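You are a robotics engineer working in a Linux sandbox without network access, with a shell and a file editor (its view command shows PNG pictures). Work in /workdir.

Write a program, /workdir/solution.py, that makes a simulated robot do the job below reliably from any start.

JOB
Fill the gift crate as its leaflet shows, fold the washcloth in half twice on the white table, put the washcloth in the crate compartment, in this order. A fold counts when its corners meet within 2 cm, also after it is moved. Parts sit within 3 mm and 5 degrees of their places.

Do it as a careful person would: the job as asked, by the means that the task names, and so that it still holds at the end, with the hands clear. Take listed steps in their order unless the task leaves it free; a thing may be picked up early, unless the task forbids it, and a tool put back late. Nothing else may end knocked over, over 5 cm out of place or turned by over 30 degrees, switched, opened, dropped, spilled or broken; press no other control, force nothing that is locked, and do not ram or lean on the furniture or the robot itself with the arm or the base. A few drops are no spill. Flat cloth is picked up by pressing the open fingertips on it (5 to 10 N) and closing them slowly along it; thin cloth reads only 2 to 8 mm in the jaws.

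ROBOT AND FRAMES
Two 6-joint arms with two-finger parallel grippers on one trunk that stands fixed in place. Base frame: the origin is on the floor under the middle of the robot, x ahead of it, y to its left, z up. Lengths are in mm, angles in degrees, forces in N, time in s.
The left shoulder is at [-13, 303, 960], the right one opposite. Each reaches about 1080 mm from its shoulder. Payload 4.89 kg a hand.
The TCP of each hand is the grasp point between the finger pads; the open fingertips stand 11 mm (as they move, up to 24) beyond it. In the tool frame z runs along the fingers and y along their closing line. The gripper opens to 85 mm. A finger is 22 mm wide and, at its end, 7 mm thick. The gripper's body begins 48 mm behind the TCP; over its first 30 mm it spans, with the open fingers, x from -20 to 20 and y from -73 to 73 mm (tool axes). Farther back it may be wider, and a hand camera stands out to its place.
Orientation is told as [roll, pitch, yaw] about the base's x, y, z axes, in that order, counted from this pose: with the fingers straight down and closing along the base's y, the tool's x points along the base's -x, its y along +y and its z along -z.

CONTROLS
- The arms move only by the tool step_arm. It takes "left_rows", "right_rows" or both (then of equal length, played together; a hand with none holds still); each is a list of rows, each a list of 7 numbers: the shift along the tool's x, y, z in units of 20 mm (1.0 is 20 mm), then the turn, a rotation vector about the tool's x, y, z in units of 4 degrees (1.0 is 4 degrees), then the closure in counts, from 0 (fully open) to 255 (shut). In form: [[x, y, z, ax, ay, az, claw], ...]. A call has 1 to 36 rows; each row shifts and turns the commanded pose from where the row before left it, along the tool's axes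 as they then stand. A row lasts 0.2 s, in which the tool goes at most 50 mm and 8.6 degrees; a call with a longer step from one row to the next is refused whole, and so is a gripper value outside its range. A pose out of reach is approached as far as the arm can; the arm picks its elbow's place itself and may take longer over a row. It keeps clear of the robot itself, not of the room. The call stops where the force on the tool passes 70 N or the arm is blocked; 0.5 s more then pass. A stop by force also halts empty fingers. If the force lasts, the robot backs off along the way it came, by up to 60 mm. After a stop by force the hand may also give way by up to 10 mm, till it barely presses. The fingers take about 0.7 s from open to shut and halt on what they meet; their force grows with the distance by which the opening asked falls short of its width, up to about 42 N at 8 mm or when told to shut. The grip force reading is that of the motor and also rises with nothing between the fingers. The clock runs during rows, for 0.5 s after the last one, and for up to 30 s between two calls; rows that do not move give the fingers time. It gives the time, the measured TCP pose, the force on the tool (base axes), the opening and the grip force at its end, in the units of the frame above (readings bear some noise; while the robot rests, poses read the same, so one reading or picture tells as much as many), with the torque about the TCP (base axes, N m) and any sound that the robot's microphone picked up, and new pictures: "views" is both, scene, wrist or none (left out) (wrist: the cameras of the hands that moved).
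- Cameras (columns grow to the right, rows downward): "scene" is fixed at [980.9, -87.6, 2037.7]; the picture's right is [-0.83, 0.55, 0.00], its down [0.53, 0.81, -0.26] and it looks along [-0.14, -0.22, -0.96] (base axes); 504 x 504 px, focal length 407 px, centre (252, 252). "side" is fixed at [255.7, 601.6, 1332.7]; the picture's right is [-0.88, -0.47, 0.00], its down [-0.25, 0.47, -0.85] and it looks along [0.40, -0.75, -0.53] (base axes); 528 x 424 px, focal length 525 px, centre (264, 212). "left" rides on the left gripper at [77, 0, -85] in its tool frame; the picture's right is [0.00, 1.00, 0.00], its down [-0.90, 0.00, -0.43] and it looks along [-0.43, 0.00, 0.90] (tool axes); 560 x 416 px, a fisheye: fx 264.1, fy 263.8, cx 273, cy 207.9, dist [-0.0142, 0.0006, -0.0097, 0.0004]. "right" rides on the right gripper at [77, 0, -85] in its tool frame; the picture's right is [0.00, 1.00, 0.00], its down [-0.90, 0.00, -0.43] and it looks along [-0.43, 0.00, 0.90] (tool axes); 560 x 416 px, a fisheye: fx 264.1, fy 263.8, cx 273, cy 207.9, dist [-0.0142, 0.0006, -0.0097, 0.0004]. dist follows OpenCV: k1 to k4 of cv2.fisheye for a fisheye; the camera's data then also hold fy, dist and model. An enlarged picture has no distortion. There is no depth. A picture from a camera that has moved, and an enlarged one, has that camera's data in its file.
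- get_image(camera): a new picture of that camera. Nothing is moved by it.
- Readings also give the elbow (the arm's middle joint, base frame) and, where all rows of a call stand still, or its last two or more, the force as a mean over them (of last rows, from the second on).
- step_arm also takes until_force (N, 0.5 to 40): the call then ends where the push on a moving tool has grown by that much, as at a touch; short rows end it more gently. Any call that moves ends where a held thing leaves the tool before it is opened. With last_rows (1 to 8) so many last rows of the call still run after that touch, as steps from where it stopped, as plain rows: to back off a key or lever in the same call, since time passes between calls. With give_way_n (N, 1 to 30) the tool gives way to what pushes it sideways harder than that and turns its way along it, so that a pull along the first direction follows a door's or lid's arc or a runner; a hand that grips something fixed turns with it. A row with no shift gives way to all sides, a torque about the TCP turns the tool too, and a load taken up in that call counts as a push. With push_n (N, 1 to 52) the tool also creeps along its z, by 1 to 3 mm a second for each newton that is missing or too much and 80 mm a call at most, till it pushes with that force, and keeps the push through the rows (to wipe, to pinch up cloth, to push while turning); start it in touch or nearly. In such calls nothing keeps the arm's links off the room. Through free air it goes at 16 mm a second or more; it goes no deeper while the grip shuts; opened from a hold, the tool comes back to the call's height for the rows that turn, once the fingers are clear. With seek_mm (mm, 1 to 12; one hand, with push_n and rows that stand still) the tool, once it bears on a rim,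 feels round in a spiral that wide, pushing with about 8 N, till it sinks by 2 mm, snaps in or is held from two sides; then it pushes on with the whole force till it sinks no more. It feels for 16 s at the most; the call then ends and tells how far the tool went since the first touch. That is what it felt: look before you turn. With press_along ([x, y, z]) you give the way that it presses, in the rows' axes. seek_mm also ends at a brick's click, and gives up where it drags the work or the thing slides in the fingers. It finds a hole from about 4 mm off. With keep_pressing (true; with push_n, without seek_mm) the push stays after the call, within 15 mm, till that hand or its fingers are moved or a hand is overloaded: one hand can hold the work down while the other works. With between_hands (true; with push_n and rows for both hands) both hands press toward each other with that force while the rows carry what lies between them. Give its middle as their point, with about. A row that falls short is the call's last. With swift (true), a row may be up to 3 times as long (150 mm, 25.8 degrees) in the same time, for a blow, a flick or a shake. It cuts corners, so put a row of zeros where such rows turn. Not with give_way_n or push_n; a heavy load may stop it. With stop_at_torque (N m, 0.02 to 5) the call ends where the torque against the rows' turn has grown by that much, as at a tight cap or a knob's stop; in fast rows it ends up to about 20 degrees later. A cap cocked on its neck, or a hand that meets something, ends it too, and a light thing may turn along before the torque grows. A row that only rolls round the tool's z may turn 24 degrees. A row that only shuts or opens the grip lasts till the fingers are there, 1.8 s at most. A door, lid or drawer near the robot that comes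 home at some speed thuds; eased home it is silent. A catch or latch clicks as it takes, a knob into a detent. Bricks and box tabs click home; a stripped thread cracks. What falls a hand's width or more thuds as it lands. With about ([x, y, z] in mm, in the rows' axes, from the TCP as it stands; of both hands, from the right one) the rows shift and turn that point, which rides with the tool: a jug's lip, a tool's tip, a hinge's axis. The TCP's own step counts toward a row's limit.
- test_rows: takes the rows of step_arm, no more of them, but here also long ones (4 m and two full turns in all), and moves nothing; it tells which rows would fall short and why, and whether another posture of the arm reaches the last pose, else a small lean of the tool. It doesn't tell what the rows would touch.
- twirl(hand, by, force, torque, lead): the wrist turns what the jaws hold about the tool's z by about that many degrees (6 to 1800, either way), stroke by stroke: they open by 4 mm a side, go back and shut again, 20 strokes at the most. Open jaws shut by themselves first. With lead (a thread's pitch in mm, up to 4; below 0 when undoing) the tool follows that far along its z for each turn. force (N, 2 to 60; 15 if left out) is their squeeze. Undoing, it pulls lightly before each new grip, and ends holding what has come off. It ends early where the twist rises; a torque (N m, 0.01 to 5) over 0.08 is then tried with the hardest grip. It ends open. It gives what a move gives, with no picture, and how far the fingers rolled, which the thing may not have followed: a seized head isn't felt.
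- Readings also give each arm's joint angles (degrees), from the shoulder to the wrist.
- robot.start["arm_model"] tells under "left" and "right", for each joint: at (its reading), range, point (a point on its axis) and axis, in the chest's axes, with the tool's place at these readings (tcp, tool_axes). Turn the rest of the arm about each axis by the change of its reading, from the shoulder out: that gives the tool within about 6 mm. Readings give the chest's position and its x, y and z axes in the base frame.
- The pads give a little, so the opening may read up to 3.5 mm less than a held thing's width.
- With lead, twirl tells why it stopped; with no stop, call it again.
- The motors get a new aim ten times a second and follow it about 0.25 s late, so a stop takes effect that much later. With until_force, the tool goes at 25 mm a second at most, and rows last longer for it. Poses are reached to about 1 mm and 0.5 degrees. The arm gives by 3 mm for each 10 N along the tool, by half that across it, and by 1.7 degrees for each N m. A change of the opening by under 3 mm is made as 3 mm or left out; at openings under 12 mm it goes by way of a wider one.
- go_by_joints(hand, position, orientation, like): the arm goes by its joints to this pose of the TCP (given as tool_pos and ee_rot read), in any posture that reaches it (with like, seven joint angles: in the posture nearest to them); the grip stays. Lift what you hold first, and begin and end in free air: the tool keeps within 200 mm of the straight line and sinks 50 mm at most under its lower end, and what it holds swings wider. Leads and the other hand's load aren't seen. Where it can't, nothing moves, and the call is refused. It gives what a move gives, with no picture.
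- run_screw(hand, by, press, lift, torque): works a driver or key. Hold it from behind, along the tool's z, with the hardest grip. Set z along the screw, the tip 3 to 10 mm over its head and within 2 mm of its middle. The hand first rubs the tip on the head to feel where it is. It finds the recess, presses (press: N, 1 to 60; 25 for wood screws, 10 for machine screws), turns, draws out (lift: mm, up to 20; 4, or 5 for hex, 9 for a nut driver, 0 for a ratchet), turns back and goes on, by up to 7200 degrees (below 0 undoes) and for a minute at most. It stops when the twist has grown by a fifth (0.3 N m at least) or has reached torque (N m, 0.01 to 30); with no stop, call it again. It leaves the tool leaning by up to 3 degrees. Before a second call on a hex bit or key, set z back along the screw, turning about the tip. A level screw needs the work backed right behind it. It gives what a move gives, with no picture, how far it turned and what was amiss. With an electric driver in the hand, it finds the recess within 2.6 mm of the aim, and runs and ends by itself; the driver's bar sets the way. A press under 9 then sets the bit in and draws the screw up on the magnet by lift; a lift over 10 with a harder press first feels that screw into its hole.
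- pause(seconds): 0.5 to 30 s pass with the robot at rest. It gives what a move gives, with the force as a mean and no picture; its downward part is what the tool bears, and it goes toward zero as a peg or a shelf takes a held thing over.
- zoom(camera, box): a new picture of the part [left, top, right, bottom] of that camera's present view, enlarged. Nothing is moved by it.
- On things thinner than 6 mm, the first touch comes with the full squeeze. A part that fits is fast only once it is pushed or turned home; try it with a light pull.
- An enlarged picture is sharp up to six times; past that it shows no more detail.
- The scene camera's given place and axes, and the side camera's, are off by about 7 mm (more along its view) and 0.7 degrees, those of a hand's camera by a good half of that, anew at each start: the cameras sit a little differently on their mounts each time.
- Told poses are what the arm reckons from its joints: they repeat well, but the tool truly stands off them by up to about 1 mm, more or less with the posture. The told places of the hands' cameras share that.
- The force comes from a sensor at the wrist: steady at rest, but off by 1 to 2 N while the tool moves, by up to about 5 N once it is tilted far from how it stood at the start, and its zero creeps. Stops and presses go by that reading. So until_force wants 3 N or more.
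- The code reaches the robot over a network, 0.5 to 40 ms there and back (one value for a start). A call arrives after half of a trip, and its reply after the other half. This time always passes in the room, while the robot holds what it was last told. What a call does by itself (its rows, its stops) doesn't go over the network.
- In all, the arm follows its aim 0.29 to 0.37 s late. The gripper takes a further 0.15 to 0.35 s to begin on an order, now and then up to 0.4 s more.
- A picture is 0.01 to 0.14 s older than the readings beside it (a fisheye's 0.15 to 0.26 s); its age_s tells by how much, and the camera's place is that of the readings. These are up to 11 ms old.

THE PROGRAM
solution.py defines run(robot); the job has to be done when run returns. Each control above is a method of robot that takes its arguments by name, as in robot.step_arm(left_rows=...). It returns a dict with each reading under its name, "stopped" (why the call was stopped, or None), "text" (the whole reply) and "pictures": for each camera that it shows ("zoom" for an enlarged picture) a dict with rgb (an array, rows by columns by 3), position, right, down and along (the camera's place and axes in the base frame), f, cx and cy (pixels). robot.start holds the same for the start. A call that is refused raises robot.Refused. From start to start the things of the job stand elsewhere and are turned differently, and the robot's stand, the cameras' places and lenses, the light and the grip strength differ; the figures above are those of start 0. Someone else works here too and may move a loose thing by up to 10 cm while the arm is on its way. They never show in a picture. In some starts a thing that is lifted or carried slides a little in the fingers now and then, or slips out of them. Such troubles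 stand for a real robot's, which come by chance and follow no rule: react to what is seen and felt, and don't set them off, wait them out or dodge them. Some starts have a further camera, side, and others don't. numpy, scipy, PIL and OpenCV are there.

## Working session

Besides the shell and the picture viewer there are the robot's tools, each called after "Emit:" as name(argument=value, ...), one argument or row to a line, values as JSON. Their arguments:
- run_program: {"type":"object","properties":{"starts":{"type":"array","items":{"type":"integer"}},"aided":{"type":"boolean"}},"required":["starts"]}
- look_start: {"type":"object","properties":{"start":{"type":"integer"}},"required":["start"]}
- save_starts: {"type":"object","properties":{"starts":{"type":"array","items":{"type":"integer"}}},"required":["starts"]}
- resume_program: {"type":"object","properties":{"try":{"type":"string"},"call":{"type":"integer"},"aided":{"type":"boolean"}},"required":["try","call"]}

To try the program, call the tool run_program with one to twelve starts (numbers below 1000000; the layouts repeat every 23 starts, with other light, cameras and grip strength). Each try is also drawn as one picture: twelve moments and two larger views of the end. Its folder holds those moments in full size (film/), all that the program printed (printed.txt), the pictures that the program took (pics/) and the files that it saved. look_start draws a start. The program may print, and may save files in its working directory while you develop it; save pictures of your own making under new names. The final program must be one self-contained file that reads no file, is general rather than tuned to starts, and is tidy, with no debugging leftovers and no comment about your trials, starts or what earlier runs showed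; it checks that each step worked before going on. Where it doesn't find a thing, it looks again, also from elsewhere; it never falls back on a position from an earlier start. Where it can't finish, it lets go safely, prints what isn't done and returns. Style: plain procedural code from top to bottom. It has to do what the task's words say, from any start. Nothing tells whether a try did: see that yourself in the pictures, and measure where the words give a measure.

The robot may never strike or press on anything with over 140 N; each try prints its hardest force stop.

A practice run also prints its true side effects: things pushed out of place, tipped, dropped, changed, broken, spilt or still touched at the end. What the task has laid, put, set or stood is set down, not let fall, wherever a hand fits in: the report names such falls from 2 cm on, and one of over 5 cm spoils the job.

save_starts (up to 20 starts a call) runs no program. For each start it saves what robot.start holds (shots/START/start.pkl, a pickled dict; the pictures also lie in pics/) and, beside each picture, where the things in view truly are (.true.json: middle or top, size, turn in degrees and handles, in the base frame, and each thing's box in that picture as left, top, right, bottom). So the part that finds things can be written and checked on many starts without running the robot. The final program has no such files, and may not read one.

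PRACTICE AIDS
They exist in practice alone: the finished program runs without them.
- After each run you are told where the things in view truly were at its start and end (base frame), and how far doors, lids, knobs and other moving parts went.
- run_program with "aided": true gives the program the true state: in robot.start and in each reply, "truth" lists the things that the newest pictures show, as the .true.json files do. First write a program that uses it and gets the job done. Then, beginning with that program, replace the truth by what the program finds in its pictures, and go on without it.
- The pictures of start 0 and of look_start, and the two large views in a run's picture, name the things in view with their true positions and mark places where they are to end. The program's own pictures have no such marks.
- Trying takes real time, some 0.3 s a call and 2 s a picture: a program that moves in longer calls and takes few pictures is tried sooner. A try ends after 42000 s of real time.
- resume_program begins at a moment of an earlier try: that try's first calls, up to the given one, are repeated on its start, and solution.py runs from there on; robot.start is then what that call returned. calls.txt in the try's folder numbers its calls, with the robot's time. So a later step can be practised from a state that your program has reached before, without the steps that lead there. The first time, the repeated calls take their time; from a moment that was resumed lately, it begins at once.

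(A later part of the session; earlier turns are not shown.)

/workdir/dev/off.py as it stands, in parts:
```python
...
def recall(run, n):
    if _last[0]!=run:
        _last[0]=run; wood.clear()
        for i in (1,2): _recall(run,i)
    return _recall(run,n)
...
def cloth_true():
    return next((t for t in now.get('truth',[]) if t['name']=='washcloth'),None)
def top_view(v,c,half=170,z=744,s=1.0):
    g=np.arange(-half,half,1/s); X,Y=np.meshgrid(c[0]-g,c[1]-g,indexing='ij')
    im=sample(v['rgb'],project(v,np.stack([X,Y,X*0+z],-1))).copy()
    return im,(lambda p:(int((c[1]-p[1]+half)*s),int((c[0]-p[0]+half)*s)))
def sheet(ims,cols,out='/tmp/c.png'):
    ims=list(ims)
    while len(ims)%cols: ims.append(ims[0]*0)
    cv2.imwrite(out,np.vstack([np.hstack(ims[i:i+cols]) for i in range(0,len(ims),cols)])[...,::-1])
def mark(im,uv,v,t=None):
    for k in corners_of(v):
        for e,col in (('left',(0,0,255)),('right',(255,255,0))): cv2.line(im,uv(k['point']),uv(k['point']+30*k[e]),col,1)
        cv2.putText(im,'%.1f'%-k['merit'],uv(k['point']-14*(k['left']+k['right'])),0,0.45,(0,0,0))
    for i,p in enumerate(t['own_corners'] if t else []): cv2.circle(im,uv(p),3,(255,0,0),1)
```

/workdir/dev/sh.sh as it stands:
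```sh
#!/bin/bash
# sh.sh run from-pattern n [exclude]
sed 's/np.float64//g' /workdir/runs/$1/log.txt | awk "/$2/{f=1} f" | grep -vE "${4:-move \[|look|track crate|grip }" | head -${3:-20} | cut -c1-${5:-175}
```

Emit:
run_program(
  starts=[0,1,2,3,4,5,6,7,8,9,10,11],
  aided=true,
)

```text
start 0: the program ran to its end; ended at 311 s after 158 calls; force stops 0; side effects: none; picture: runs/014_start0/film.png
truly, at the start (base frame, mm): bamboo soap dish middle [684.0, -185.0, 750.0], turned 104.0 degrees; honey soap middle [850.0, -731.0, 752.0], turned -32.0 degrees; bath salts jar middle [703.0, -341.0, 768.0], turned 4.0 degrees; pink bath tablet middle [732.0, -722.0, 752.0], turned -116.0 degrees; bath oil vial middle [708.0, -474.0, 772.0], turned 135.0 degrees; washcloth middle [859.0, -31.0, 758.0], its own corners [[918.0, 10.0, 743.0], [956.0, -85.0, 743.0], [727.0, -36.0, 743.0], [871.0, 104.0, 743.0]], 36% lying open; white table top [980.0, -272.0, 740.0], turned -90.0 degrees; crate compartment top [875.0, -388.0, 746.0], turned -90.0 degrees
truly, at the end (base frame, mm): bamboo soap dish middle [836.0, -541.0, 762.0], turned 90.0 degrees; honey soap middle [850.0, -731.0, 752.0], turned -32.0 degrees; bath salts jar middle [921.0, -527.0, 780.0], turned 0.0 degrees; pink bath tablet middle [732.0, -722.0, 752.0], turned -116.0 degrees; bath oil vial middle [708.0, -474.0, 772.0], turned 135.0 degrees; washcloth middle [787.0, -102.0, 744.0], its own corners [[879.0, 35.0, 755.0], [871.0, -242.0, 751.0], [654.0, -239.0, 743.0], [655.0, 36.0, 743.0]], 89% lying open; white table top [980.0, -272.0, 740.0], turned -90.0 degrees; crate compartment top [875.0, -387.0, 746.0], turned -90.0 degrees; gift crate middle [875.0, -467.0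, 757.0], turned -90.0 degrees; gift set leaflet middle [1169.0, -301.0, 873.0], turned -84.0 degrees; batch card middle [790.0, 390.0, 890.0], turned -87.0 degrees

start 1: the program ran to its end; ended at 262 s after 149 calls; force stops 0; side effects: none; picture: runs/014_start1/film.png
truly, at the start (base frame, mm): bamboo soap dish middle [736.0, -215.0, 750.0], turned -86.0 degrees; honey soap middle [703.0, -386.0, 752.0], turned -83.0 degrees; bath salts jar middle [862.0, -731.0, 768.0], turned 65.0 degrees; pink bath tablet middle [744.0, -728.0, 752.0], turned 180.0 degrees; bath oil vial middle [688.0, -492.0, 772.0], turned 118.0 degrees; washcloth middle [779.0, 17.0, 756.0], its own corners [[854.0, 31.0, 745.0], [850.0, -79.0, 743.0], [650.0, 73.0, 743.0], [846.0, 132.0, 744.0]], 39% lying open; white table top [980.0, -272.0, 740.0], turned -90.0 degrees; crate compartment top [875.0, -388.0, 746.0], turned -90.0 degrees; gift crate middle [875.0, -467.0, 757.0], turned -90.0 degrees
truly, at the end (base frame, mm): bamboo soap dish middle [835.0, -542.0, 762.0], turned -90.0 degrees; honey soap middle [703.0, -386.0, 752.0], turned -83.0 degrees; bath salts jar middle [862.0, -731.0, 768.0], turned 65.0 degrees; pink bath tablet middle [744.0, -728.0, 752.0], turned 180.0 degrees; bath oil vial middle [688.0, -492.0, 772.0], turned 118.0 degrees; washcloth middle [862.0, -391.0, 768.0], its own corners [[800.0, -453.0, 778.0], [830.0, -451.0, 755.0], [823.0, -457.0, 775.0], [809.0, -466.0, 781.0]], 22% lying open; white table top [980.0, -272.0, 740.0], turned -90.0 degrees; crate compartment top [875.0, -388.0, 746.0], turned -90.0 degrees; gift crate middle [875.0, -467.0, 757.0], turned -90.0 degrees; gift set leaflet middle [1152.0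, -361.0, 873.0], turned -84.0 degrees; batch card middle [790.0, 390.0, 890.0], turned -87.0 degrees

start 2: the program ran to its end; ended at 121 s after 77 calls; force stops 0; side effects: none; picture: runs/014_start2/film.png
truly, at the start (base frame, mm): bamboo soap dish middle [779.0, -6.0, 750.0], turned 65.0 degrees; honey soap middle [695.0, -178.0, 752.0], turned -125.0 degrees; bath salts jar middle [666.0, -364.0, 768.0], turned 46.0 degrees; pink bath tablet middle [660.0, -442.0, 752.0], turned -105.0 degrees; bath oil vial middle [741.0, -456.0, 772.0], turned 100.0 degrees; washcloth middle [834.0, 189.0, 758.0], its own corners [[918.0, 191.0, 750.0], [907.0, 99.0, 743.0], [715.0, 239.0, 743.0], [897.0, 303.0, 744.0]], 35% lying open; white table top [980.0, -72.0, 740.0], turned -90.0 degrees; crate compartment top [875.0, -188.0, 746.0], turned -90.0 degrees
truly, at the end (base frame, mm): bamboo soap dish middle [835.0, -342.0, 762.0], turned -90.0 degrees; honey soap middle [695.0, -178.0, 752.0], turned -125.0 degrees; bath salts jar middle [666.0, -364.0, 768.0], turned 46.0 degrees; pink bath tablet middle [660.0, -442.0, 752.0], turned -105.0 degrees; bath oil vial middle [741.0, -456.0, 772.0], turned 100.0 degrees; washcloth middle [807.0, 197.0, 754.0], its own corners [[916.0, 176.0, 766.0], [837.0, 67.0, 743.0], [658.0, 263.0, 743.0], [903.0, 301.0, 744.0]], 51% lying open; white table top [980.0, -72.0, 740.0], turned -90.0 degrees; crate compartment top [876.0, -188.0, 746.0], turned -90.0 degrees; batch card middle [790.0, 590.0, 890.0], turned -87.0 degrees

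start 3: the program ran to its end; ended at 252 s after 140 calls; force stops 0; side effects: none; picture: runs/014_start3/film.png
truly, at the start (base frame, mm): bamboo soap dish middle [696.0, -9.0, 750.0], turned -51.0 degrees; honey soap middle [706.0, -205.0, 752.0], turned 1.0 degrees; bath salts jar middle [701.0, -285.0, 768.0], turned -41.0 degrees; pink bath tablet middle [784.0, -518.0, 752.0], turned -50.0 degrees; bath oil vial middle [723.0, -437.0, 772.0], turned 60.0 degrees; washcloth middle [840.0, 161.0, 756.0], its own corners [[928.0, 139.0, 743.0], [894.0, 48.0, 743.0], [711.0, 232.0, 743.0], [927.0, 267.0, 743.0]], 43% lying open; white table top [980.0, -72.0, 740.0], turned -90.0 degrees; crate compartment top [875.0, -188.0, 746.0], turned -90.0 degrees; gift crate middle [875.0, -267.0, 757.0], turned -90.0 degrees
truly, at the end (base frame, mm): bamboo soap dish middle [835.0, -340.0, 762.0], turned -90.0 degrees; honey soap middle [706.0, -205.0, 752.0], turned 1.0 degrees; bath salts jar middle [701.0, -285.0, 768.0], turned -41.0 degrees; pink bath tablet middle [784.0, -518.0, 752.0], turned -50.0 degrees; bath oil vial middle [723.0, -437.0, 772.0], turned 60.0 degrees; washcloth middle [869.0, -198.0, 761.0], its own corners [[813.0, -267.0, 751.0], [802.0, -261.0, 749.0], [800.0, -254.0, 771.0], [820.0, -273.0, 767.0]], 27% lying open; white table top [980.0, -72.0, 740.0], turned -90.0 degrees; crate compartment top [876.0, -187.0, 746.0], turned -90.0 degrees; gift crate middle [876.0, -266.0, 757.0], turned -90.0 degrees; gift set leaflet middle [1150.0, -96.0, 873.0], turned -104.0 degrees; batch card middle [790.0, 590.0, 890.0], turned -87.0 degrees

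start 4: the program ran to its end; ended at 281 s after 137 calls; force stops 0; side effects: none; picture: runs/014_start4/film.png
truly, at the start (base frame, mm): bamboo soap dish middle [666.0, 27.0, 750.0], turned 88.0 degrees; honey soap middle [707.0, -218.0, 752.0], turned 119.0 degrees; bath salts jar middle [694.0, -532.0, 768.0], turned -173.0 degrees; pink bath tablet middle [710.0, -446.0, 752.0], turned -163.0 degrees; bath oil vial middle [657.0, -352.0, 772.0], turned -169.0 degrees; washcloth middle [802.0, 160.0, 758.0], its own corners [[859.0, 180.0, 743.0], [884.0, 75.0, 743.0], [663.0, 187.0, 744.0], [857.0, 279.0, 744.0]], 40% lying open; white table top [980.0, -72.0, 740.0], turned -90.0 degrees; crate compartment top [875.0, -188.0, 746.0], turned -90.0 degrees; gift crate middle [875.0, -267.0, 757.0], turned -90.0 degrees
truly, at the end (base frame, mm): bamboo soap dish middle [835.0, -342.0, 762.0], turned -90.0 degrees; honey soap middle [707.0, -218.0, 752.0], turned 119.0 degrees; bath salts jar middle [694.0, -532.0, 768.0], turned -173.0 degrees; pink bath tablet middle [710.0, -446.0, 752.0], turned -163.0 degrees; bath oil vial middle [657.0, -352.0, 772.0], turned -169.0 degrees; washcloth middle [788.0, 97.0, 744.0], its own corners [[880.0, 234.0, 757.0], [870.0, -44.0, 752.0], [653.0, -39.0, 743.0], [656.0, 237.0, 743.0]], 89% lying open; white table top [980.0, -72.0, 740.0], turned -90.0 degrees; crate compartment top [875.0, -188.0, 746.0], turned -90.0 degrees; gift crate middle [875.0, -267.0, 757.0], turned -90.0 degrees; gift set leaflet middle [1161.0, -159.0, 873.0], turned -96.0 degrees; batch card middle [790.0, 590.0, 890.0], turned -87.0 degrees

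start 5: the program ran to its end; ended at 195 s after 108 calls; force stops 0; side effects: none; picture: runs/014_start5/film.png
truly, at the start (base frame, mm): bamboo soap dish middle [764.0, -178.0, 750.0], turned -118.0 degrees; honey soap middle [771.0, -320.0, 752.0], turned -83.0 degrees; bath salts jar middle [773.0, -431.0, 768.0], turned 150.0 degrees; pink bath tablet middle [834.0, -576.0, 752.0], turned -141.0 degrees; bath oil vial middle [705.0, -284.0, 772.0], turned 5.0 degrees; washcloth middle [844.0, 84.0, 757.0], its own corners [[926.0, 101.0, 743.0], [926.0, -1.0, 743.0], [718.0, 132.0, 743.0], [895.0, 196.0, 744.0]], 36% lying open; white table top [1030.0, -122.0, 740.0], turned -90.0 degrees; crate compartment top [925.0, -238.0, 746.0], turned -90.0 degrees; gift crate middle [925.0, -317.0, 757.0], turned -90.0 degrees
truly, at the end (base frame, mm): bamboo soap dish middle [884.0, -392.0, 762.0], turned 90.0 degrees; honey soap middle [771.0, -320.0, 752.0], turned -83.0 degrees; bath salts jar middle [773.0, -431.0, 768.0], turned 150.0 degrees; pink bath tablet middle [834.0, -576.0, 752.0], turned -141.0 degrees; bath oil vial middle [705.0, -284.0, 772.0], turned 5.0 degrees; washcloth middle [879.0, 48.0, 752.0], its own corners [[754.0, 47.0, 744.0], [962.0, -102.0, 762.0], [768.0, 60.0, 749.0], [978.0, 189.0, 757.0]], 44% lying open; white table top [1030.0, -122.0, 740.0], turned -90.0 degrees; crate compartment top [925.0, -238.0, 746.0], turned -90.0 degrees; gift crate middle [925.0, -317.0, 757.0], turned -90.0 degrees; batch card middle [840.0, 540.0, 890.0], turned -87.0 degrees

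start 6: the program ran to its end; ended at 224 s after 126 calls; force stops 0; side effects: none; picture: runs/014_start6/film.png
truly, at the start (base frame, mm): bamboo soap dish middle [680.0, -5.0, 750.0], turned 1.0 degrees; honey soap middle [712.0, -303.0, 752.0], turned 154.0 degrees; bath salts jar middle [856.0, -491.0, 768.0], turned -9.0 degrees; pink bath tablet middle [734.0, -497.0, 752.0], turned 13.0 degrees; bath oil vial middle [656.0, -426.0, 772.0], turned 33.0 degrees; washcloth middle [884.0, 158.0, 760.0], its own corners [[962.0, 188.0, 743.0], [973.0, 87.0, 743.0], [755.0, 180.0, 743.0], [905.0, 290.0, 743.0]], 35% lying open; white table top [980.0, -72.0, 740.0], turned -90.0 degrees; crate compartment top [875.0, -188.0, 746.0], turned -90.0 degrees; gift crate middle [875.0, -267.0, 757.0], turned -90.0 degrees
truly, at the end (base frame, mm): bamboo soap dish middle [835.0, -340.0, 762.0], turned -90.0 degrees; honey soap middle [712.0, -303.0, 752.0], turned 154.0 degrees; bath salts jar middle [856.0, -491.0, 768.0], turned -9.0 degrees; pink bath tablet middle [734.0, -497.0, 752.0], turned 13.0 degrees; bath oil vial middle [656.0, -426.0, 772.0], turned 33.0 degrees; washcloth middle [922.0, -88.0, 768.0], its own corners [[871.0, -135.0, 779.0], [855.0, -161.0, 749.0], [826.0, -141.0, 749.0], [870.0, -74.0, 799.0]], 28% lying open; white table top [980.0, -72.0, 740.0], turned -90.0 degrees; crate compartment top [875.0, -187.0, 746.0], turned -90.0 degrees; gift crate middle [875.0, -266.0, 757.0], turned -90.0 degrees; gift set leaflet middle [1091.0, -113.0, 873.0], turned -90.0 degrees; batch card middle [790.0, 590.0, 890.0], turned -87.0 degrees

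start 7: the program ran to its end; ended at 309 s after 174 calls; force stops 0; side effects: none; picture: runs/014_start7/film.png
truly, at the start (base frame, mm): bamboo soap dish middle [710.0, -274.0, 750.0], turned -67.0 degrees; honey soap middle [707.0, -393.0, 752.0], turned 112.0 degrees; bath salts jar middle [705.0, -115.0, 768.0], turned 9.0 degrees; pink bath tablet middle [909.0, -632.0, 752.0], turned -88.0 degrees; bath oil vial middle [679.0, -479.0, 772.0], turned -107.0 degrees; washcloth middle [850.0, 43.0, 757.0], its own corners [[935.0, 75.0, 744.0], [955.0, -14.0, 743.0], [706.0, 34.0, 743.0], [869.0, 176.0, 744.0]], 42% lying open; white table top [980.0, -172.0, 740.0], turned -90.0 degrees; crate compartment top [875.0, -288.0, 746.0], turned -90.0 degrees; gift crate middle [875.0, -367.0, 757.0], turned -90.0 degrees
truly, at the end (base frame, mm): bamboo soap dish middle [835.0, -441.0, 762.0], turned -90.0 degrees; honey soap middle [707.0, -393.0, 752.0], turned 112.0 degrees; bath salts jar middle [921.0, -426.0, 780.0], turned 6.0 degrees; pink bath tablet middle [909.0, -632.0, 752.0], turned -88.0 degrees; bath oil vial middle [679.0, -479.0, 772.0], turned -107.0 degrees; washcloth middle [784.0, -4.0, 744.0], its own corners [[874.0, 135.0, 754.0], [868.0, -142.0, 751.0], [651.0, -144.0, 743.0], [652.0, 134.0, 743.0]], 89% lying open; white table top [980.0, -172.0, 740.0], turned -90.0 degrees; crate compartment top [875.0, -288.0, 746.0], turned -90.0 degrees; gift crate middle [875.0, -367.0, 757.0], turned -90.0 degrees; gift set leaflet middle [1148.0, -398.0, 873.0], turned -93.0 degrees; batch card middle [790.0, 490.0, 890.0], turned -87.0 degrees

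start 8: the program ran to its end; ended at 275 s after 150 calls; force stops 0; side effects: none; picture: runs/014_start8/film.png
truly, at the start (base frame, mm): bamboo soap dish middle [696.0, -109.0, 750.0], turned 131.0 degrees; honey soap middle [775.0, -635.0, 752.0], turned -77.0 degrees; bath salts jar middle [702.0, -294.0, 768.0], turned -76.0 degrees; pink bath tablet middle [715.0, -498.0, 752.0], turned -92.0 degrees; bath oil vial middle [730.0, -439.0, 772.0], turned -80.0 degrees; washcloth middle [835.0, 79.0, 757.0], its own corners [[912.0, 131.0, 746.0], [951.0, 40.0, 743.0], [694.0, 50.0, 743.0], [818.0, 208.0, 744.0]], 39% lying open; white table top [980.0, -172.0, 740.0], turned -90.0 degrees; crate compartment top [875.0, -288.0, 746.0], turned -90.0 degrees; gift crate middle [875.0, -367.0, 757.0], turned -90.0 degrees
truly, at the end (base frame, mm): bamboo soap dish middle [835.0, -441.0, 762.0], turned 90.0 degrees; honey soap middle [775.0, -635.0, 752.0], turned -77.0 degrees; bath salts jar middle [702.0, -294.0, 768.0], turned -76.0 degrees; pink bath tablet middle [715.0, -498.0, 752.0], turned -92.0 degrees; bath oil vial middle [730.0, -439.0, 772.0], turned -80.0 degrees; washcloth middle [867.0, -298.0, 763.0], its own corners [[803.0, -356.0, 770.0], [828.0, -369.0, 749.0], [819.0, -367.0, 766.0], [809.0, -368.0, 773.0]], 24% lying open; white table top [980.0, -172.0, 740.0], turned -90.0 degrees; crate compartment top [875.0, -287.0, 746.0], turned -90.0 degrees; gift crate middle [875.0, -367.0, 757.0], turned -90.0 degrees; gift set leaflet middle [1148.0, -397.0, 873.0], turned -85.0 degrees; batch card middle [790.0, 490.0, 890.0], turned -87.0 degrees

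start 9: the program ran to its end; ended at 263 s after 139 calls; force stops 0; side effects: none; picture: runs/014_start9/film.png
truly, at the start (base frame, mm): bamboo soap dish middle [702.0, 44.0, 750.0], turned -117.0 degrees; honey soap middle [708.0, -312.0, 752.0], turned -123.0 degrees; bath salts jar middle [814.0, -505.0, 768.0], turned -148.0 degrees; pink bath tablet middle [689.0, -520.0, 752.0], turned 158.0 degrees; bath oil vial middle [721.0, -440.0, 772.0], turned 78.0 degrees; washcloth middle [865.0, 165.0, 758.0], its own corners [[941.0, 203.0, 743.0], [966.0, 128.0, 751.0], [731.0, 161.0, 744.0], [889.0, 283.0, 744.0]], 35% lying open; white table top [980.0, -72.0, 740.0], turned -90.0 degrees; crate compartment top [875.0, -188.0, 746.0], turned -90.0 degrees; gift crate middle [875.0, -267.0, 757.0], turned -90.0 degrees
truly, at the end (base frame, mm): bamboo soap dish middle [835.0, -341.0, 762.0], turned -90.0 degrees; honey soap middle [708.0, -312.0, 752.0], turned -123.0 degrees; bath salts jar middle [814.0, -505.0, 768.0], turned -148.0 degrees; pink bath tablet middle [689.0, -520.0, 752.0], turned 158.0 degrees; bath oil vial middle [721.0, -440.0, 772.0], turned 78.0 degrees; washcloth middle [865.0, -191.0, 763.0], its own corners [[806.0, -260.0, 762.0], [802.0, -244.0, 758.0], [796.0, -241.0, 751.0], [789.0, -242.0, 767.0]], 25% lying open; white table top [980.0, -72.0, 740.0], turned -90.0 degrees; crate compartment top [875.0, -188.0, 746.0], turned -90.0 degrees; gift crate middle [875.0, -267.0, 757.0], turned -90.0 degrees; gift set leaflet middle [1170.0, -187.0, 873.0], turned -83.0 degrees; batch card middle [790.0, 590.0, 890.0], turned -87.0 degrees

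start 10: the program ran to its end; ended at 265 s after 139 calls; force stops 0; side effects: none; picture: runs/014_start10/film.png
truly, at the start (base frame, mm): bamboo soap dish middle [747.0, -120.0, 750.0], turned 70.0 degrees; honey soap middle [697.0, -323.0, 752.0], turned -118.0 degrees; bath salts jar middle [713.0, -663.0, 768.0], turned 114.0 degrees; pink bath tablet middle [681.0, -581.0, 752.0], turned -63.0 degrees; bath oil vial middle [711.0, -515.0, 772.0], turned -73.0 degrees; washcloth middle [888.0, 36.0, 758.0], its own corners [[974.0, 62.0, 747.0], [992.0, -8.0, 754.0], [752.0, 20.0, 744.0], [916.0, 152.0, 744.0]], 36% lying open; white table top [980.0, -172.0, 740.0], turned -90.0 degrees; crate compartment top [875.0, -288.0, 746.0], turned -90.0 degrees; batch card middle [790.0, 490.0, 890.0], turned -87.0 degrees
truly, at the end (base frame, mm): bamboo soap dish middle [835.0, -442.0, 762.0], turned 90.0 degrees; honey soap middle [697.0, -323.0, 752.0], turned -118.0 degrees; bath salts jar middle [713.0, -663.0, 768.0], turned 114.0 degrees; pink bath tablet middle [681.0, -581.0, 752.0], turned -63.0 degrees; bath oil vial middle [711.0, -515.0, 772.0], turned -73.0 degrees; washcloth middle [862.0, -287.0, 765.0], its own corners [[794.0, -356.0, 773.0], [809.0, -343.0, 760.0], [799.0, -335.0, 750.0], [795.0, -347.0, 780.0]], 25% lying open; white table top [980.0, -172.0, 740.0], turned -90.0 degrees; crate compartment top [875.0, -288.0, 746.0], turned -90.0 degrees; gift crate middle [875.0, -367.0, 757.0], turned -90.0 degrees; gift set leaflet middle [1150.0, -219.0, 873.0], turned -76.0 degrees; batch card middle [790.0, 490.0, 890.0], turned -87.0 degrees

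start 11: the program ran to its end; ended at 251 s after 139 calls; force stops 0; side effects: none; picture: runs/014_start11/film.png
truly, at the start (base frame, mm): bamboo soap dish middle [712.0, -161.0, 750.0], turned 60.0 degrees; honey soap middle [726.0, -348.0, 752.0], turned 85.0 degrees; bath salts jar middle [710.0, -457.0, 768.0], turned 15.0 degrees; pink bath tablet middle [644.0, -447.0, 752.0], turned 179.0 degrees; bath oil vial middle [720.0, -634.0, 772.0], turned 53.0 degrees; washcloth middle [864.0, 34.0, 757.0], its own corners [[938.0, 84.0, 743.0], [978.0, -5.0, 743.0], [736.0, 22.0, 743.0], [834.0, 168.0, 743.0]], 37% lying open; white table top [980.0, -172.0, 740.0], turned -90.0 degrees; crate compartment top [875.0, -288.0, 746.0], turned -90.0 degrees; gift crate middle [875.0, -367.0, 757.0], turned -90.0 degrees
truly, at the end (base frame, mm): bamboo soap dish middle [835.0, -441.0, 762.0], turned -90.0 degrees; honey soap middle [726.0, -348.0, 752.0], turned 85.0 degrees; bath salts jar middle [710.0, -457.0, 768.0], turned 15.0 degrees; pink bath tablet middle [644.0, -447.0, 752.0], turned 179.0 degrees; bath oil vial middle [720.0, -634.0, 772.0], turned 53.0 degrees; washcloth middle [866.0, -297.0, 764.0], its own corners [[804.0, -367.0, 753.0], [820.0, -358.0, 753.0], [811.0, -351.0, 749.0], [799.0, -360.0, 758.0]], 26% lying open; white table top [980.0, -172.0, 740.0], turned -90.0 degrees; crate compartment top [875.0, -288.0, 746.0], turned -90.0 degrees; gift crate middle [875.0, -367.0, 757.0], turned -90.0 degrees; gift set leaflet middle [1163.0, -195.0, 873.0], turned -81.0 degrees; batch card middle [790.0, 490.0, 890.0], turned -87.0 degrees
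```

```bash
cd /workdir/dev; for k in 0 1 2 5; do echo == $k; ./sh.sh 014_start$k "left calibrated" 44 'move \[|look|track crate|grip |CLOTH (pulled|hanging)' 150; done; grep -h front ../runs/014*/log.txt | tr '\n' ' '
```

```text
== 0
91.0 left calibrated 0.8395989974937343 [ 0.4 -1.5  0.5]
100.7 CLOTH seen [297, 477, 3] [[38, -95, 0], [-191, -46, 0], [-47, 94, 0]] max2d 234 3d 234 open 0.36 top 60.0
100.7 oblong [232.1 189.4] 0.61
105.6 corner right c2 [ 0.8 -0.4  1. ] merit -1.4 moved 2
115.0 pinched right [750.6 -30.3   3.5] tilt 0.0 yaw 66 4.1 
124.9 corner left c3 [-0.4  0.8  1. ] merit -0.8 moved 2
134.3 pinched left [825.   91.2   2. ] tilt 0.0 yaw -144 4.1 
140.5 span 247 [0.6, -0.2, 0.3] [-0.4, 1.3, 0.0]
156.3 CLOTH seen [34, 504, 5] [[0, -277, -1], [222, -281, 10], [215, -5, 9]] max2d 358 3d 358 open 0.89 top 22.0
156.3 oblong [250.3 290. ] 0.93
161.1 corner right c1 [ 1.  -0.2  0. ] merit -1.2 moved 1
172.0 pinched right [ 673.1 -224.5    3.8] tilt 0.0 yaw 92 4.1 
176.4 corner left c0 [ 0.3 -1.1 -1. ] merit -0.9 moved 5
186.0 pinched left [672.2  18.2   2.4] tilt 0.0 yaw -91 4.1 
191.5 span 247 [0.3, -1.0, 0.6] [-0.7, 1.4, 0.2]
208.2 CLOTH seen [258, 501, 14] [[-7, -277, -4], [-223, -275, -11], [-223, 1, -11]] max2d 354 3d 354 open 0.89 top 21.0
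208.2 oblong [250. 290.] 0.93
212.8 corner right c2 [2.3 0.6 1. ] merit -1.0 moved 1
222.0 pinched right [ 675.5 -223.7    3.2] tilt 0.0 yaw 94 4.1 
226.4 corner left c3 [-0.9  0.7  1. ] merit -1.3 moved 5
240.3 pinched left [670.9  17.3   2.5] tilt 0.0 yaw -90 6.8 
246.2 span 247 [0.7, -0.8, -0.1] [-0.5, 1.3, 0.3]
262.2 CLOTH seen [36, 503, 3] [[-3, -277, 0], [220, -280, 13], [215, -3, 14]] max2d 356 3d 356 open 0.9 top 23.0
262.2 oblong [251. 290.] 0.93
266.9 corner right c1 [1.9 0.9 1. ] merit -0.9 moved 1
277.2 pinched right [ 673.7 -225.1    3.5] tilt 0.0 yaw 90 4.1 
280.7 corner left c0 [0.6 0.4 1. ] merit -1.0 moved 3
291.2 pinched left [673.5  17.5   2.2] tilt 0.0 yaw -94 4.1 
297.3 span 247 [0.5, -1.4, -0.1] [0.1, 2.2, -0.3]
== 1
53.1 left calibrated 0.777027027027027 [ 0.4 -1.1  0.1]
61.0 CLOTH seen [235, 497, 5] [[-4, -110, -2], [-204, 42, -2], [-8, 101, -1]] max2d 251 3d 251 open 0.39 top 50.0
61.0 oblong [195.8 228.1] 0.62
63.9 corner right c2 [-0.9  0.5  1. ] merit -1.3 moved 1
72.3 pinched right [671.7  65.    3.3] tilt 0.0 yaw 28 4.8 
84.2 corner left c3 [-1.5 -3.4  0. ] merit -0.8 moved 2
92.0 pinched left [792.7 139.6   2.1] tilt 0.0 yaw -170 4.5 
98.9 span 247 [-0.2, -0.5, 0.3] [-0.2, 0.8, 0.0]
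114.3 CLOTH seen [35, 509, 5] [[-1, -277, 1], [219, -283, 9], [215, -7, 10]] max2d 358 3d 358 open 0.91 top 22.0
114.3 oblong [251.6 288.9] 0.93
119.2 corner right c1 [ 0.1  1.6 -2. ] merit -1.1 moved 4
126.6 pinched right [ 671.2 -216.2    3.4] tilt 0.0 yaw 93 4.8 
130.1 corner left c0 [ 0.3 -0.9 -1. ] merit -1.0 moved 3
138.1 pinched left [671.   24.    2.4] tilt 0.0 yaw -93 4.8 
143.2 span 247 [0.3, -1.8, -0.1] [-0.1, 1.5, 0.1]
159.0 CLOTH seen [310, 503, 11] [[-1, -272, -3], [-278, -275, -8], [-276, 1, -8]] max2d 391 3d 391 open 1.0 top 11.0
159.0 oblong [284.9 280. ] 0.96
163.7 corner right c2 [-1.2  1.1  1. ] merit -0.5 moved 3
171.5 pinched right [ 668.9 -221.7    3.3] tilt 0.0 yaw 90 4.5 
175.0 corner left c3 [ 0.2 -0.4  1. ] merit -1.2 moved 3
182.6 pinched left [668.7  20.    2.6] tilt 0.0 yaw -90 4.8 
187.6 span 247 [0.0, -1.9, -0.1] [-0.2, 0.9, -0.2]
195.1 CLOTH top of arc [36, 507, 3] [[-3, -277, 0], [113, -283, 98], [113, -4, 98]] max2d 305 3d 320 open 0.56 top 116.0
195.1 free corners c0 [ 0.2 -2.8  1. ] c1 [-1.2 -0.2  1. ] length 274
209.7 CLOTH FOLD1 [40, 508, 3] [[-8, -277, 0], [11, -287, 7], [-2, -13, 7]] max2d 287 3d 287 open 0.53 top 24.0
209.7 oblong [141.  295.5] 0.93 -0.8596343994140624
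217.9 pinched right [713.1  -1.3   4.5] tilt 0.0 yaw -1 12.3 
228.8 CLOTH FOLD2 [36, 220, 26] [[-6, 15, -23], [3, 2, -17], [1, -10, -8]] max2d 26 3d 30 open 0.28 top 33.0
228.8 oblong [151. 155.] 0.90 0.0
241.6 pinched right [ 674.4 -236.1    2.8] tilt 0.0 yaw 45 10.9 
260.7 CLOTH END [181, 13, 38] [[30, 2, -23], [23, -4, -3], [9, -13, 3]] max2d 30 3d 38 open 0.22 top 64.0
== 2
59.0 left calibrated 0.8445475638051044 [-1.5 -0.4  0. ]
67.8 CLOTH seen [298, 458, 10] [[-11, -92, -7], [-203, 48, -7], [-21, 112, -6]] max2d 238 3d 238 open 0.35 top 56.0
67.8 oblong [181.5 234.7] 0.64
71.2 corner right c2 [-2.6 -2.5  1. ] merit -2.3 moved 2
81.1 pinched right [736.  237.2   6.8] tilt 15.0 yaw 49 4.4 
97.5 CLOTH seen [296, 443, 26] [[-79, -109, -23], [-258, 87, -23], [-13, 125, -22]] max2d 272 3d 273 open 0.51 top 57.0
97.5 oblong [213.8 269.3] 0.66
105.8 CLOTH seen [296, 443, 26] [[-79, -109, -23], [-258, 87, -23], [-13, 125, -22]] max2d 272 3d 273 open 0.51 top 57.0
105.8 oblong [215.  269.2] 0.65
114.0 CLOTH seen [296, 443, 26] [[-79, -109, -23], [-258, 87, -23], [-13, 125, -22]] max2d 272 3d 273 open 0.51 top 57.0
114.0 oblong [213.4 269.7] 0.65
== 5
58.5 left calibrated 0.7857142857142857 [ 0.2 -0.6  0. ]
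66.3 CLOTH seen [256, 418, 3] [[0, -102, 0], [-208, 31, 0], [-31, 95, 1]] max2d 247 3d 247 open 0.36 top 61.0
66.3 oblong [184.6 218.2] 0.68
69.4 corner right c2 [-0.1 -1.2  1. ] merit -1.1 moved 1
77.6 pinched right [740.  124.    3.2] tilt 0.0 yaw 30 4.3 
94.1 CLOTH seen [258, 415, 3] [[-91, -162, 0], [-295, 1, -30], [-75, 130, 1]] max2d 295 3d 297 open 0.66 top 59.0
94.1 oblong [262.  253.6] 0.74
100.4 corner right c1 [ 1.1 -1.8  1. ] merit -1.4 moved 1
113.2 pinched right [834.  -42.9   3.3] tilt 0.0 yaw 151 6.7 
125.2 CLOTH seen [258, 414, 3] [[-95, -174, 0], [-296, -2, -31], [-75, 131, 1]] max2d 306 3d 306 open 0.68 top 59.0
125.2 oblong [270.5 257.7] 0.73
131.4 corner right c1 [-0.  -1.2  1. ] merit -1.1 moved 4
139.8 pinched right [830.7 -55.5   3. ] tilt 0.0 yaw 147 4.3 
145.4 corner left c3 [ 1.4 -2.2  0. ] merit -0.9 moved 3
155.0 pinched left [845.1 205.7   5.9] tilt -30.0 yaw -169 4.3 
161.1 span 247 [0.8, 0.2, -0.2] [0.6, 0.3, 0.7]
176.7 CLOTH seen [84, 364, 4] [[208, -149, 18], [14, 13, 5], [224, 142, 13]] max2d 291 3d 291 open 0.44 top 39.0
176.7 oblong [233.9 294.8] 0.51
180.3 corner right c1 [ 17.    0.1 -18. ] merit -3.3 moved 10
187.9 pinched right [843.1  -6.1 128.9] tilt -25.0 yaw 168 0.0 
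16.0 front -254.89999878827336 14.8 front -254.82140765263364 18.1 front -254.6549623355395 15.0 front -255.16312384453136 14.5 front -254.3440263093488 15.8 front -254.13316314579492 14.4 front -254.99919076479307 14.1 front -254.86326917187864 14.1 front -254.19514667277383 16.1 front -254.38297891384184 14.6 front -254.80228693706317 14.7 front -253.9657008061946 
```

```bash
cd /workdir/dev; for k in 1 3 6 8 9 10 11; do echo == $k; ./sh.sh 014_start$k "top of arc" 44 'move \[|look|track crate|grip |CLOTH (pulled|top)|oblong' 150; done; for k in 2 5; do ./sh.sh 014_start$k "pinched right" 12 xxxx 220; done
```

```text
== 1
195.1 free corners c0 [ 0.2 -2.8  1. ] c1 [-1.2 -0.2  1. ] length 274
209.7 CLOTH FOLD1 [40, 508, 3] [[-8, -277, 0], [11, -287, 7], [-2, -13, 7]] max2d 287 3d 287 open 0.53 top 24.0
217.9 pinched right [713.1  -1.3   4.5] tilt 0.0 yaw -1 12.3 
228.8 CLOTH FOLD2 [36, 220, 26] [[-6, 15, -23], [3, 2, -17], [1, -10, -8]] max2d 26 3d 30 open 0.28 top 33.0
241.6 pinched right [ 674.4 -236.1    2.8] tilt 0.0 yaw 45 10.9 
248.4 CLOTH hanging [260, 89, 236] [[17, 12, -18], [10, 3, -3], [2, -5, -8]] max2d 23 3d 28 open 0.16 top 275.0
260.7 CLOTH END [181, 13, 38] [[30, 2, -23], [23, -4, -3], [9, -13, 3]] max2d 30 3d 38 open 0.22 top 64.0
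== 3
183.5 free corners c2 [ 8.7 -8.1  1. ] c1 [1.1 1.3 1. ] length 270
198.8 CLOTH FOLD1 [42, 237, 8] [[-15, 7, -5], [11, 283, -5], [48, 246, 0]] max2d 283 3d 283 open 0.53 top 29.0
207.7 pinched right [729.4 213.4   9.7] tilt 30.0 yaw -4 7.2 
218.9 CLOTH FOLD2 [37, 235, 9] [[-12, 8, -6], [-4, 10, 15], [10, -3, 17]] max2d 25 3d 34 open 0.28 top 47.0
231.1 pinched right [673.4 -11.5   3. ] tilt 0.0 yaw 41 11.1 
237.9 CLOTH hanging [257, 88, 236] [[1, -1, -10], [1, 5, 20], [6, 2, 11]] max2d 6 3d 31 open 0.16 top 271.0
250.4 CLOTH END [191, -1, 11] [[-11, 6, -2], [-13, 13, 20], [7, -6, 16]] max2d 28 3d 28 open 0.27 top 42.0
== 6
158.2 free corners c3 [ 0.4 -1.4  1. ] c2 [-0.9  3.2 -3. ] length 273
172.8 CLOTH FOLD1 [45, 498, 9] [[-4, -273, 2], [-19, -269, -4], [-5, 8, -6]] max2d 281 3d 281 open 0.53 top 21.0
181.3 pinched right [716.5 201.2   7.2] tilt 25.0 yaw -2 11.5 
192.0 CLOTH FOLD2 [28, 214, 23] [[5, 7, -15], [-3, 11, -20], [-2, 12, 3]] max2d 12 3d 23 open 0.28 top 36.0
208.0 pinched right [670.7 -30.    0.2] tilt 0.0 yaw 46 12.5 
214.3 CLOTH hanging [242, 139, 250] [[8, 13, -17], [5, 10, -23], [4, 10, 0]] max2d 15 3d 26 open 0.17 top 271.0
222.6 CLOTH END [250, 129, 39] [[-16, -26, -30], [-45, -6, -30], [-1, 61, 20]] max2d 88 3d 101 open 0.28 top 70.0
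== 8
202.3 free corners c0 [-0.1 -0.6  1. ] c1 [ 0.7 -0.2  1. ] length 278
217.1 CLOTH FOLD1 [40, 506, 3] [[-7, -278, 0], [14, -286, 7], [-1, -13, 7]] max2d 286 3d 286 open 0.53 top 24.0
225.9 pinched right [717.5  96.7   4.5] tilt 0.0 yaw -1 12.3 
237.1 CLOTH FOLD2 [37, 220, 27] [[-6, 4, -24], [5, -7, -18], [1, -12, -8]] max2d 17 3d 25 open 0.28 top 31.0
255.3 pinched right [ 678.2 -139.3    4.1] tilt 0.0 yaw 45 10.8 
262.0 CLOTH hanging [278, 111, 235] [[11, 6, -17], [6, -2, -2], [-1, -7, 0]] max2d 18 3d 25 open 0.16 top 273.0
274.4 CLOTH END [182, 11, 30] [[25, -13, -21], [16, -11, -4], [6, -12, 3]] max2d 28 3d 35 open 0.24 top 56.0
== 9
185.3 free corners c3 [-0.3 -0.3  1. ] c2 [-0.3  1.5  1. ] length 273
200.5 CLOTH FOLD1 [39, 486, 12] [[-1, -269, -1], [-14, -265, -9], [-8, 12, -9]] max2d 281 3d 281 open 0.53 top 18.0
209.2 pinched right [709.5 194.1   7.3] tilt 20.0 yaw -1 7.6 
220.8 CLOTH FOLD2 [38, 209, 14] [[-3, 9, -5], [-15, 14, -11], [-12, 11, 9]] max2d 21 3d 23 open 0.28 top 45.0
242.5 pinched right [668.9 -36.9   2.3] tilt 0.0 yaw 46 9.7 
249.3 CLOTH hanging [265, 89, 246] [[2, 6, -4], [-4, 5, -7], [-1, 5, 8]] max2d 6 3d 15 open 0.16 top 267.0
261.8 CLOTH END [185, 6, 22] [[-4, 16, -4], [-10, 19, -11], [-17, 18, 5]] max2d 25 3d 25 open 0.25 top 44.0
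== 10
191.7 free corners c3 [ 0.2 -1.   1. ] c2 [-1.4  2.3  1. ] length 273
207.8 CLOTH FOLD1 [34, 487, 14] [[7, -273, -4], [-5, -265, -11], [-2, 10, -11]] max2d 283 3d 283 open 0.52 top 20.0
216.9 pinched right [710.3  97.    5.4] tilt 0.0 yaw -0 8.4 
228.4 CLOTH FOLD2 [30, 210, 11] [[7, 8, -4], [-2, 17, -8], [2, 7, 13]] max2d 17 3d 24 open 0.28 top 34.0
244.7 pinched right [ 670.7 -135.1    0.1] tilt 0.0 yaw 44 10.8 
251.5 CLOTH hanging [278, 103, 241] [[13, 15, -10], [12, 14, -15], [1, 5, 5]] max2d 20 3d 25 open 0.16 top 278.0
264.1 CLOTH END [174, 10, 33] [[15, 13, -13], [5, 21, -23], [1, 9, 7]] max2d 22 3d 33 open 0.25 top 54.0
== 11
183.6 free corners c3 [-0.9 -1.1  1. ] c2 [-2.7  1.6 -2. ] length 273
198.9 CLOTH FOLD1 [34, 494, 9] [[9, -272, 2], [-6, -265, -4], [0, 10, -6]] max2d 282 3d 282 open 0.53 top 22.0
207.9 pinched right [709.2  98.8   4.7] tilt 0.0 yaw -1 8.1 
219.2 CLOTH FOLD2 [27, 210, 13] [[10, 15, -5], [0, 22, -10], [1, 5, 10]] max2d 22 3d 26 open 0.28 top 36.0
230.9 pinched right [ 666.4 -135.8    0.4] tilt 0.0 yaw 44 12.7 
237.7 CLOTH hanging [252, 78, 241] [[19, 19, -10], [20, 18, -16], [-2, 9, 5]] max2d 27 3d 32 open 0.17 top 276.0
250.0 CLOTH END [185, 0, 13] [[16, 9, 0], [7, 16, -4], [-5, 7, 5]] max2d 21 3d 22 open 0.26 top 46.0
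81.1 pinched right [736.  237.2   6.8] tilt 15.0 yaw 49 4.4 
82.1 move [('r', [731.8, 232.4, 789.9, 49.9, -0.3, 15.4], [0.0, 0.2, -5.0, 0.1, 0.2, -0.5], [0.4, 0.8, -0.6], [-0.13, 0.05, 0.04], 4.4)]   
83.3 move [('r', [689.3, 237.1, 783.5, 49.9, 0.0, 25.0], [-0.2, 0.1, 0.9, -0.3, 0.4, 0.2], [0.5, 0.9, -0.5], [-0.15, 0.04, 0.07], 4.4)]   
86.4 move [('l', [936.9, 207.1, 881.0, -60.0, 0.0, 15.0], [-0.2, 0.1, -0.4, 0.1, -0.1, -0.2], [-0.4, 0.9, 0.6], [-0.16, -0.1, 0.04], 85.3)]   
86.4 look 12 left
86.4 CLOTH pulled [296, 443, 26] [[-79, -109, -23], [-230, 59, -9], [-13, 125, -22]] max2d 243 3d 243 open 0.48 top 57.0
89.6 grip 30 [(30.4, 0.0, [-0.4, 0.0, 0.9]), (30.4, 0.1, [0.7, 1.0, 0.3])] 
90.9 move [('l', [936.7, 207.8, 906.0, -59.9, 0.1, 15.0], [0.6, 0.4, -0.2, 0.1, 0.0, -0.0], [0.0, 1.0, 0.1], [-0.17, -0.01, 0.01], 30.4), ('r', [689.1, 237.2, 809.2, 49.7, 0.4, 25.2], [-0.2, -0.2, -0.4, -0.0, 0.0, -0.1],
92.1 move [('l', [936.7, 207.8, 906.0, -59.9, 0.1, 15.0], [-0.1, -0.1, 0.0, 0.1, 0.0, -0.0], [-0.1, 1.5, -0.1], [-0.24, -0.02, -0.01], 30.4), ('r', [689.1, 237.2, 865.0, 49.7, 0.4, 25.2], [-0.1, -0.1, 0.0, -0.0, 0.0, -0.
95.2 move [('l', [480.0, 377.6, 1000.0, -30.0, 0.0, 0.0], [0.7, 1.9, 0.5, -0.1, 0.0, 0.1], [1.1, 0.7, 0.1], [-0.09, 0.14, 0.0], 85.3)]   
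97.5 move [('r', [726.5, 97.6, 977.8, 0.0, 0.0, 10.0], [-0.4, 0.0, 0.6, -0.2, -0.2, 0.1], [0.3, 1.8, -0.3], [-0.26, 0.05, -0.04], 84.8)]   
97.5 look 13 right
77.6 pinched right [740.  124.    3.2] tilt 0.0 yaw 30 4.3 
78.6 move [('r', [739.8, 124.0, 787.2, 29.9, -0.2, 0.3], [-0.3, -0.8, -4.2, 0.0, 0.3, -0.2], [0.0, 0.4, 0.2], [-0.1, -0.02, 0.01], 4.3)]   
80.6 move [('r', [646.1, 88.3, 780.8, 29.9, -0.0, 25.0], [-0.8, 0.1, 0.5, 0.1, 0.1, -0.1], [0.4, -0.5, 0.0], [0.04, 0.02, 0.05], 4.3)]   
83.5 move [('l', [900.2, 188.8, 882.2, -60.0, 0.0, 5.0], [-0.3, -0.1, -1.0, -0.1, -0.2, -0.2], [-0.1, 0.1, 0.5], [-0.01, -0.03, 0.02], 85.2)]   
83.5 look 12 left
83.5 CLOTH pulled [258, 415, 3] [[-94, -161, 0], [-285, -10, 11], [-80, 131, 1]] max2d 292 3d 292 open 0.62 top 59.0
86.7 grip 30 [(30.5, 0.1, [0.1, 0.8, 0.3]), (30.5, 0.0, [-0.5, -0.9, -0.1])] 
87.9 move [('l', [900.3, 188.4, 906.3, -60.0, -0.1, 4.9], [0.2, 0.0, 0.3, -0.0, -0.1, 0.0], [0.1, 0.2, -0.3], [-0.02, -0.02, -0.01], 30.5), ('r', [645.8, 88.2, 806.4, 30.0, 0.1, 24.9], [-0.2, 0.1, -0.7, 0.0, 0.0, 0.0], [
89.7 move [('l', [900.3, 188.4, 906.3, -60.0, -0.1, 4.9], [-0.5, -0.8, -0.3, 0.0, 0.0, 0.0], [-0.3, 0.4, 0.4], [-0.06, -0.06, 0.0], 30.5), ('r', [645.8, 88.2, 865.0, 30.0, 0.1, 24.9], [0.2, 0.5, 0.4, 0.0, 0.0, 0.0], [-0.
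92.5 move [('l', [480.0, 327.1, 1000.0, -30.0, -0.0, 0.0], [-0.5, 0.6, -2.4, 0.0, 0.0, 0.5], [0.6, 0.4, 0.4], [-0.04, 0.08, 0.02], 85.2)]   
94.1 move [('r', [776.5, 47.1, 977.8, 0.0, 0.0, 10.0], [-0.2, -0.7, 0.0, -0.3, 0.1, -0.1], [-0.1, 0.5, 0.6], [-0.06, -0.01, -0.01], 85.2)]   
94.1 look 13 right
```

```bash
cd /workdir/dev; cat > /tmp/t2.py <<'E'
exec(open('/workdir/dev/off.py').read())
import re
def looks(run,pat,back=0):
    out=[];last=[]
    for l in open(f'/workdir/runs/{run}/log.txt'):
        if ' look ' in l: last.append(int(l.split()[2]))
        if re.search(pat,l): out.append(last[-1-back])
    return out
if __name__=='__main__':
  ims=[]
  for run,pat in [('014_start2','pulled'),('014_start5','pulled'),('014_start0','pulled'),('014_start1','pulled')]:
    v=recall(run,looks(run,pat)[0]); t=cloth_true(); im,uv=top_view(v,t['centre']); mark(im,uv,v,t); ims.append(im)
  for run in ['014_start1','014_start3','014_start9','014_start11']:
    v=recall(run,looks(run,'FOLD1')[0]); t=cloth_true(); im,uv=top_view(v,t['centre']); mark(im,uv,v,t); ims.append(im)
  for run in ['014_start1','014_start3','014_start9','014_start11']:
    v=recall(run,looks(run,'FOLD2')[0]); t=cloth_true(); im,uv=top_view(v,t['centre'],100,750,1.7); mark(im,uv,v,t); ims.append(im)
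  for run in ['014_start1','014_start3','014_start9','014_start11']:
    v=recall(run,looks(run,'END')[0]); t=cloth_true(); im,uv=top_view(v,t['centre'],125,755,1.36); ims.append(im[:340,:340])
  sheet(ims,4)
E
python3 /tmp/t2.py; sed -n '2,8p' /tmp/t2.py >> off.py
```

```text
(no output)
```

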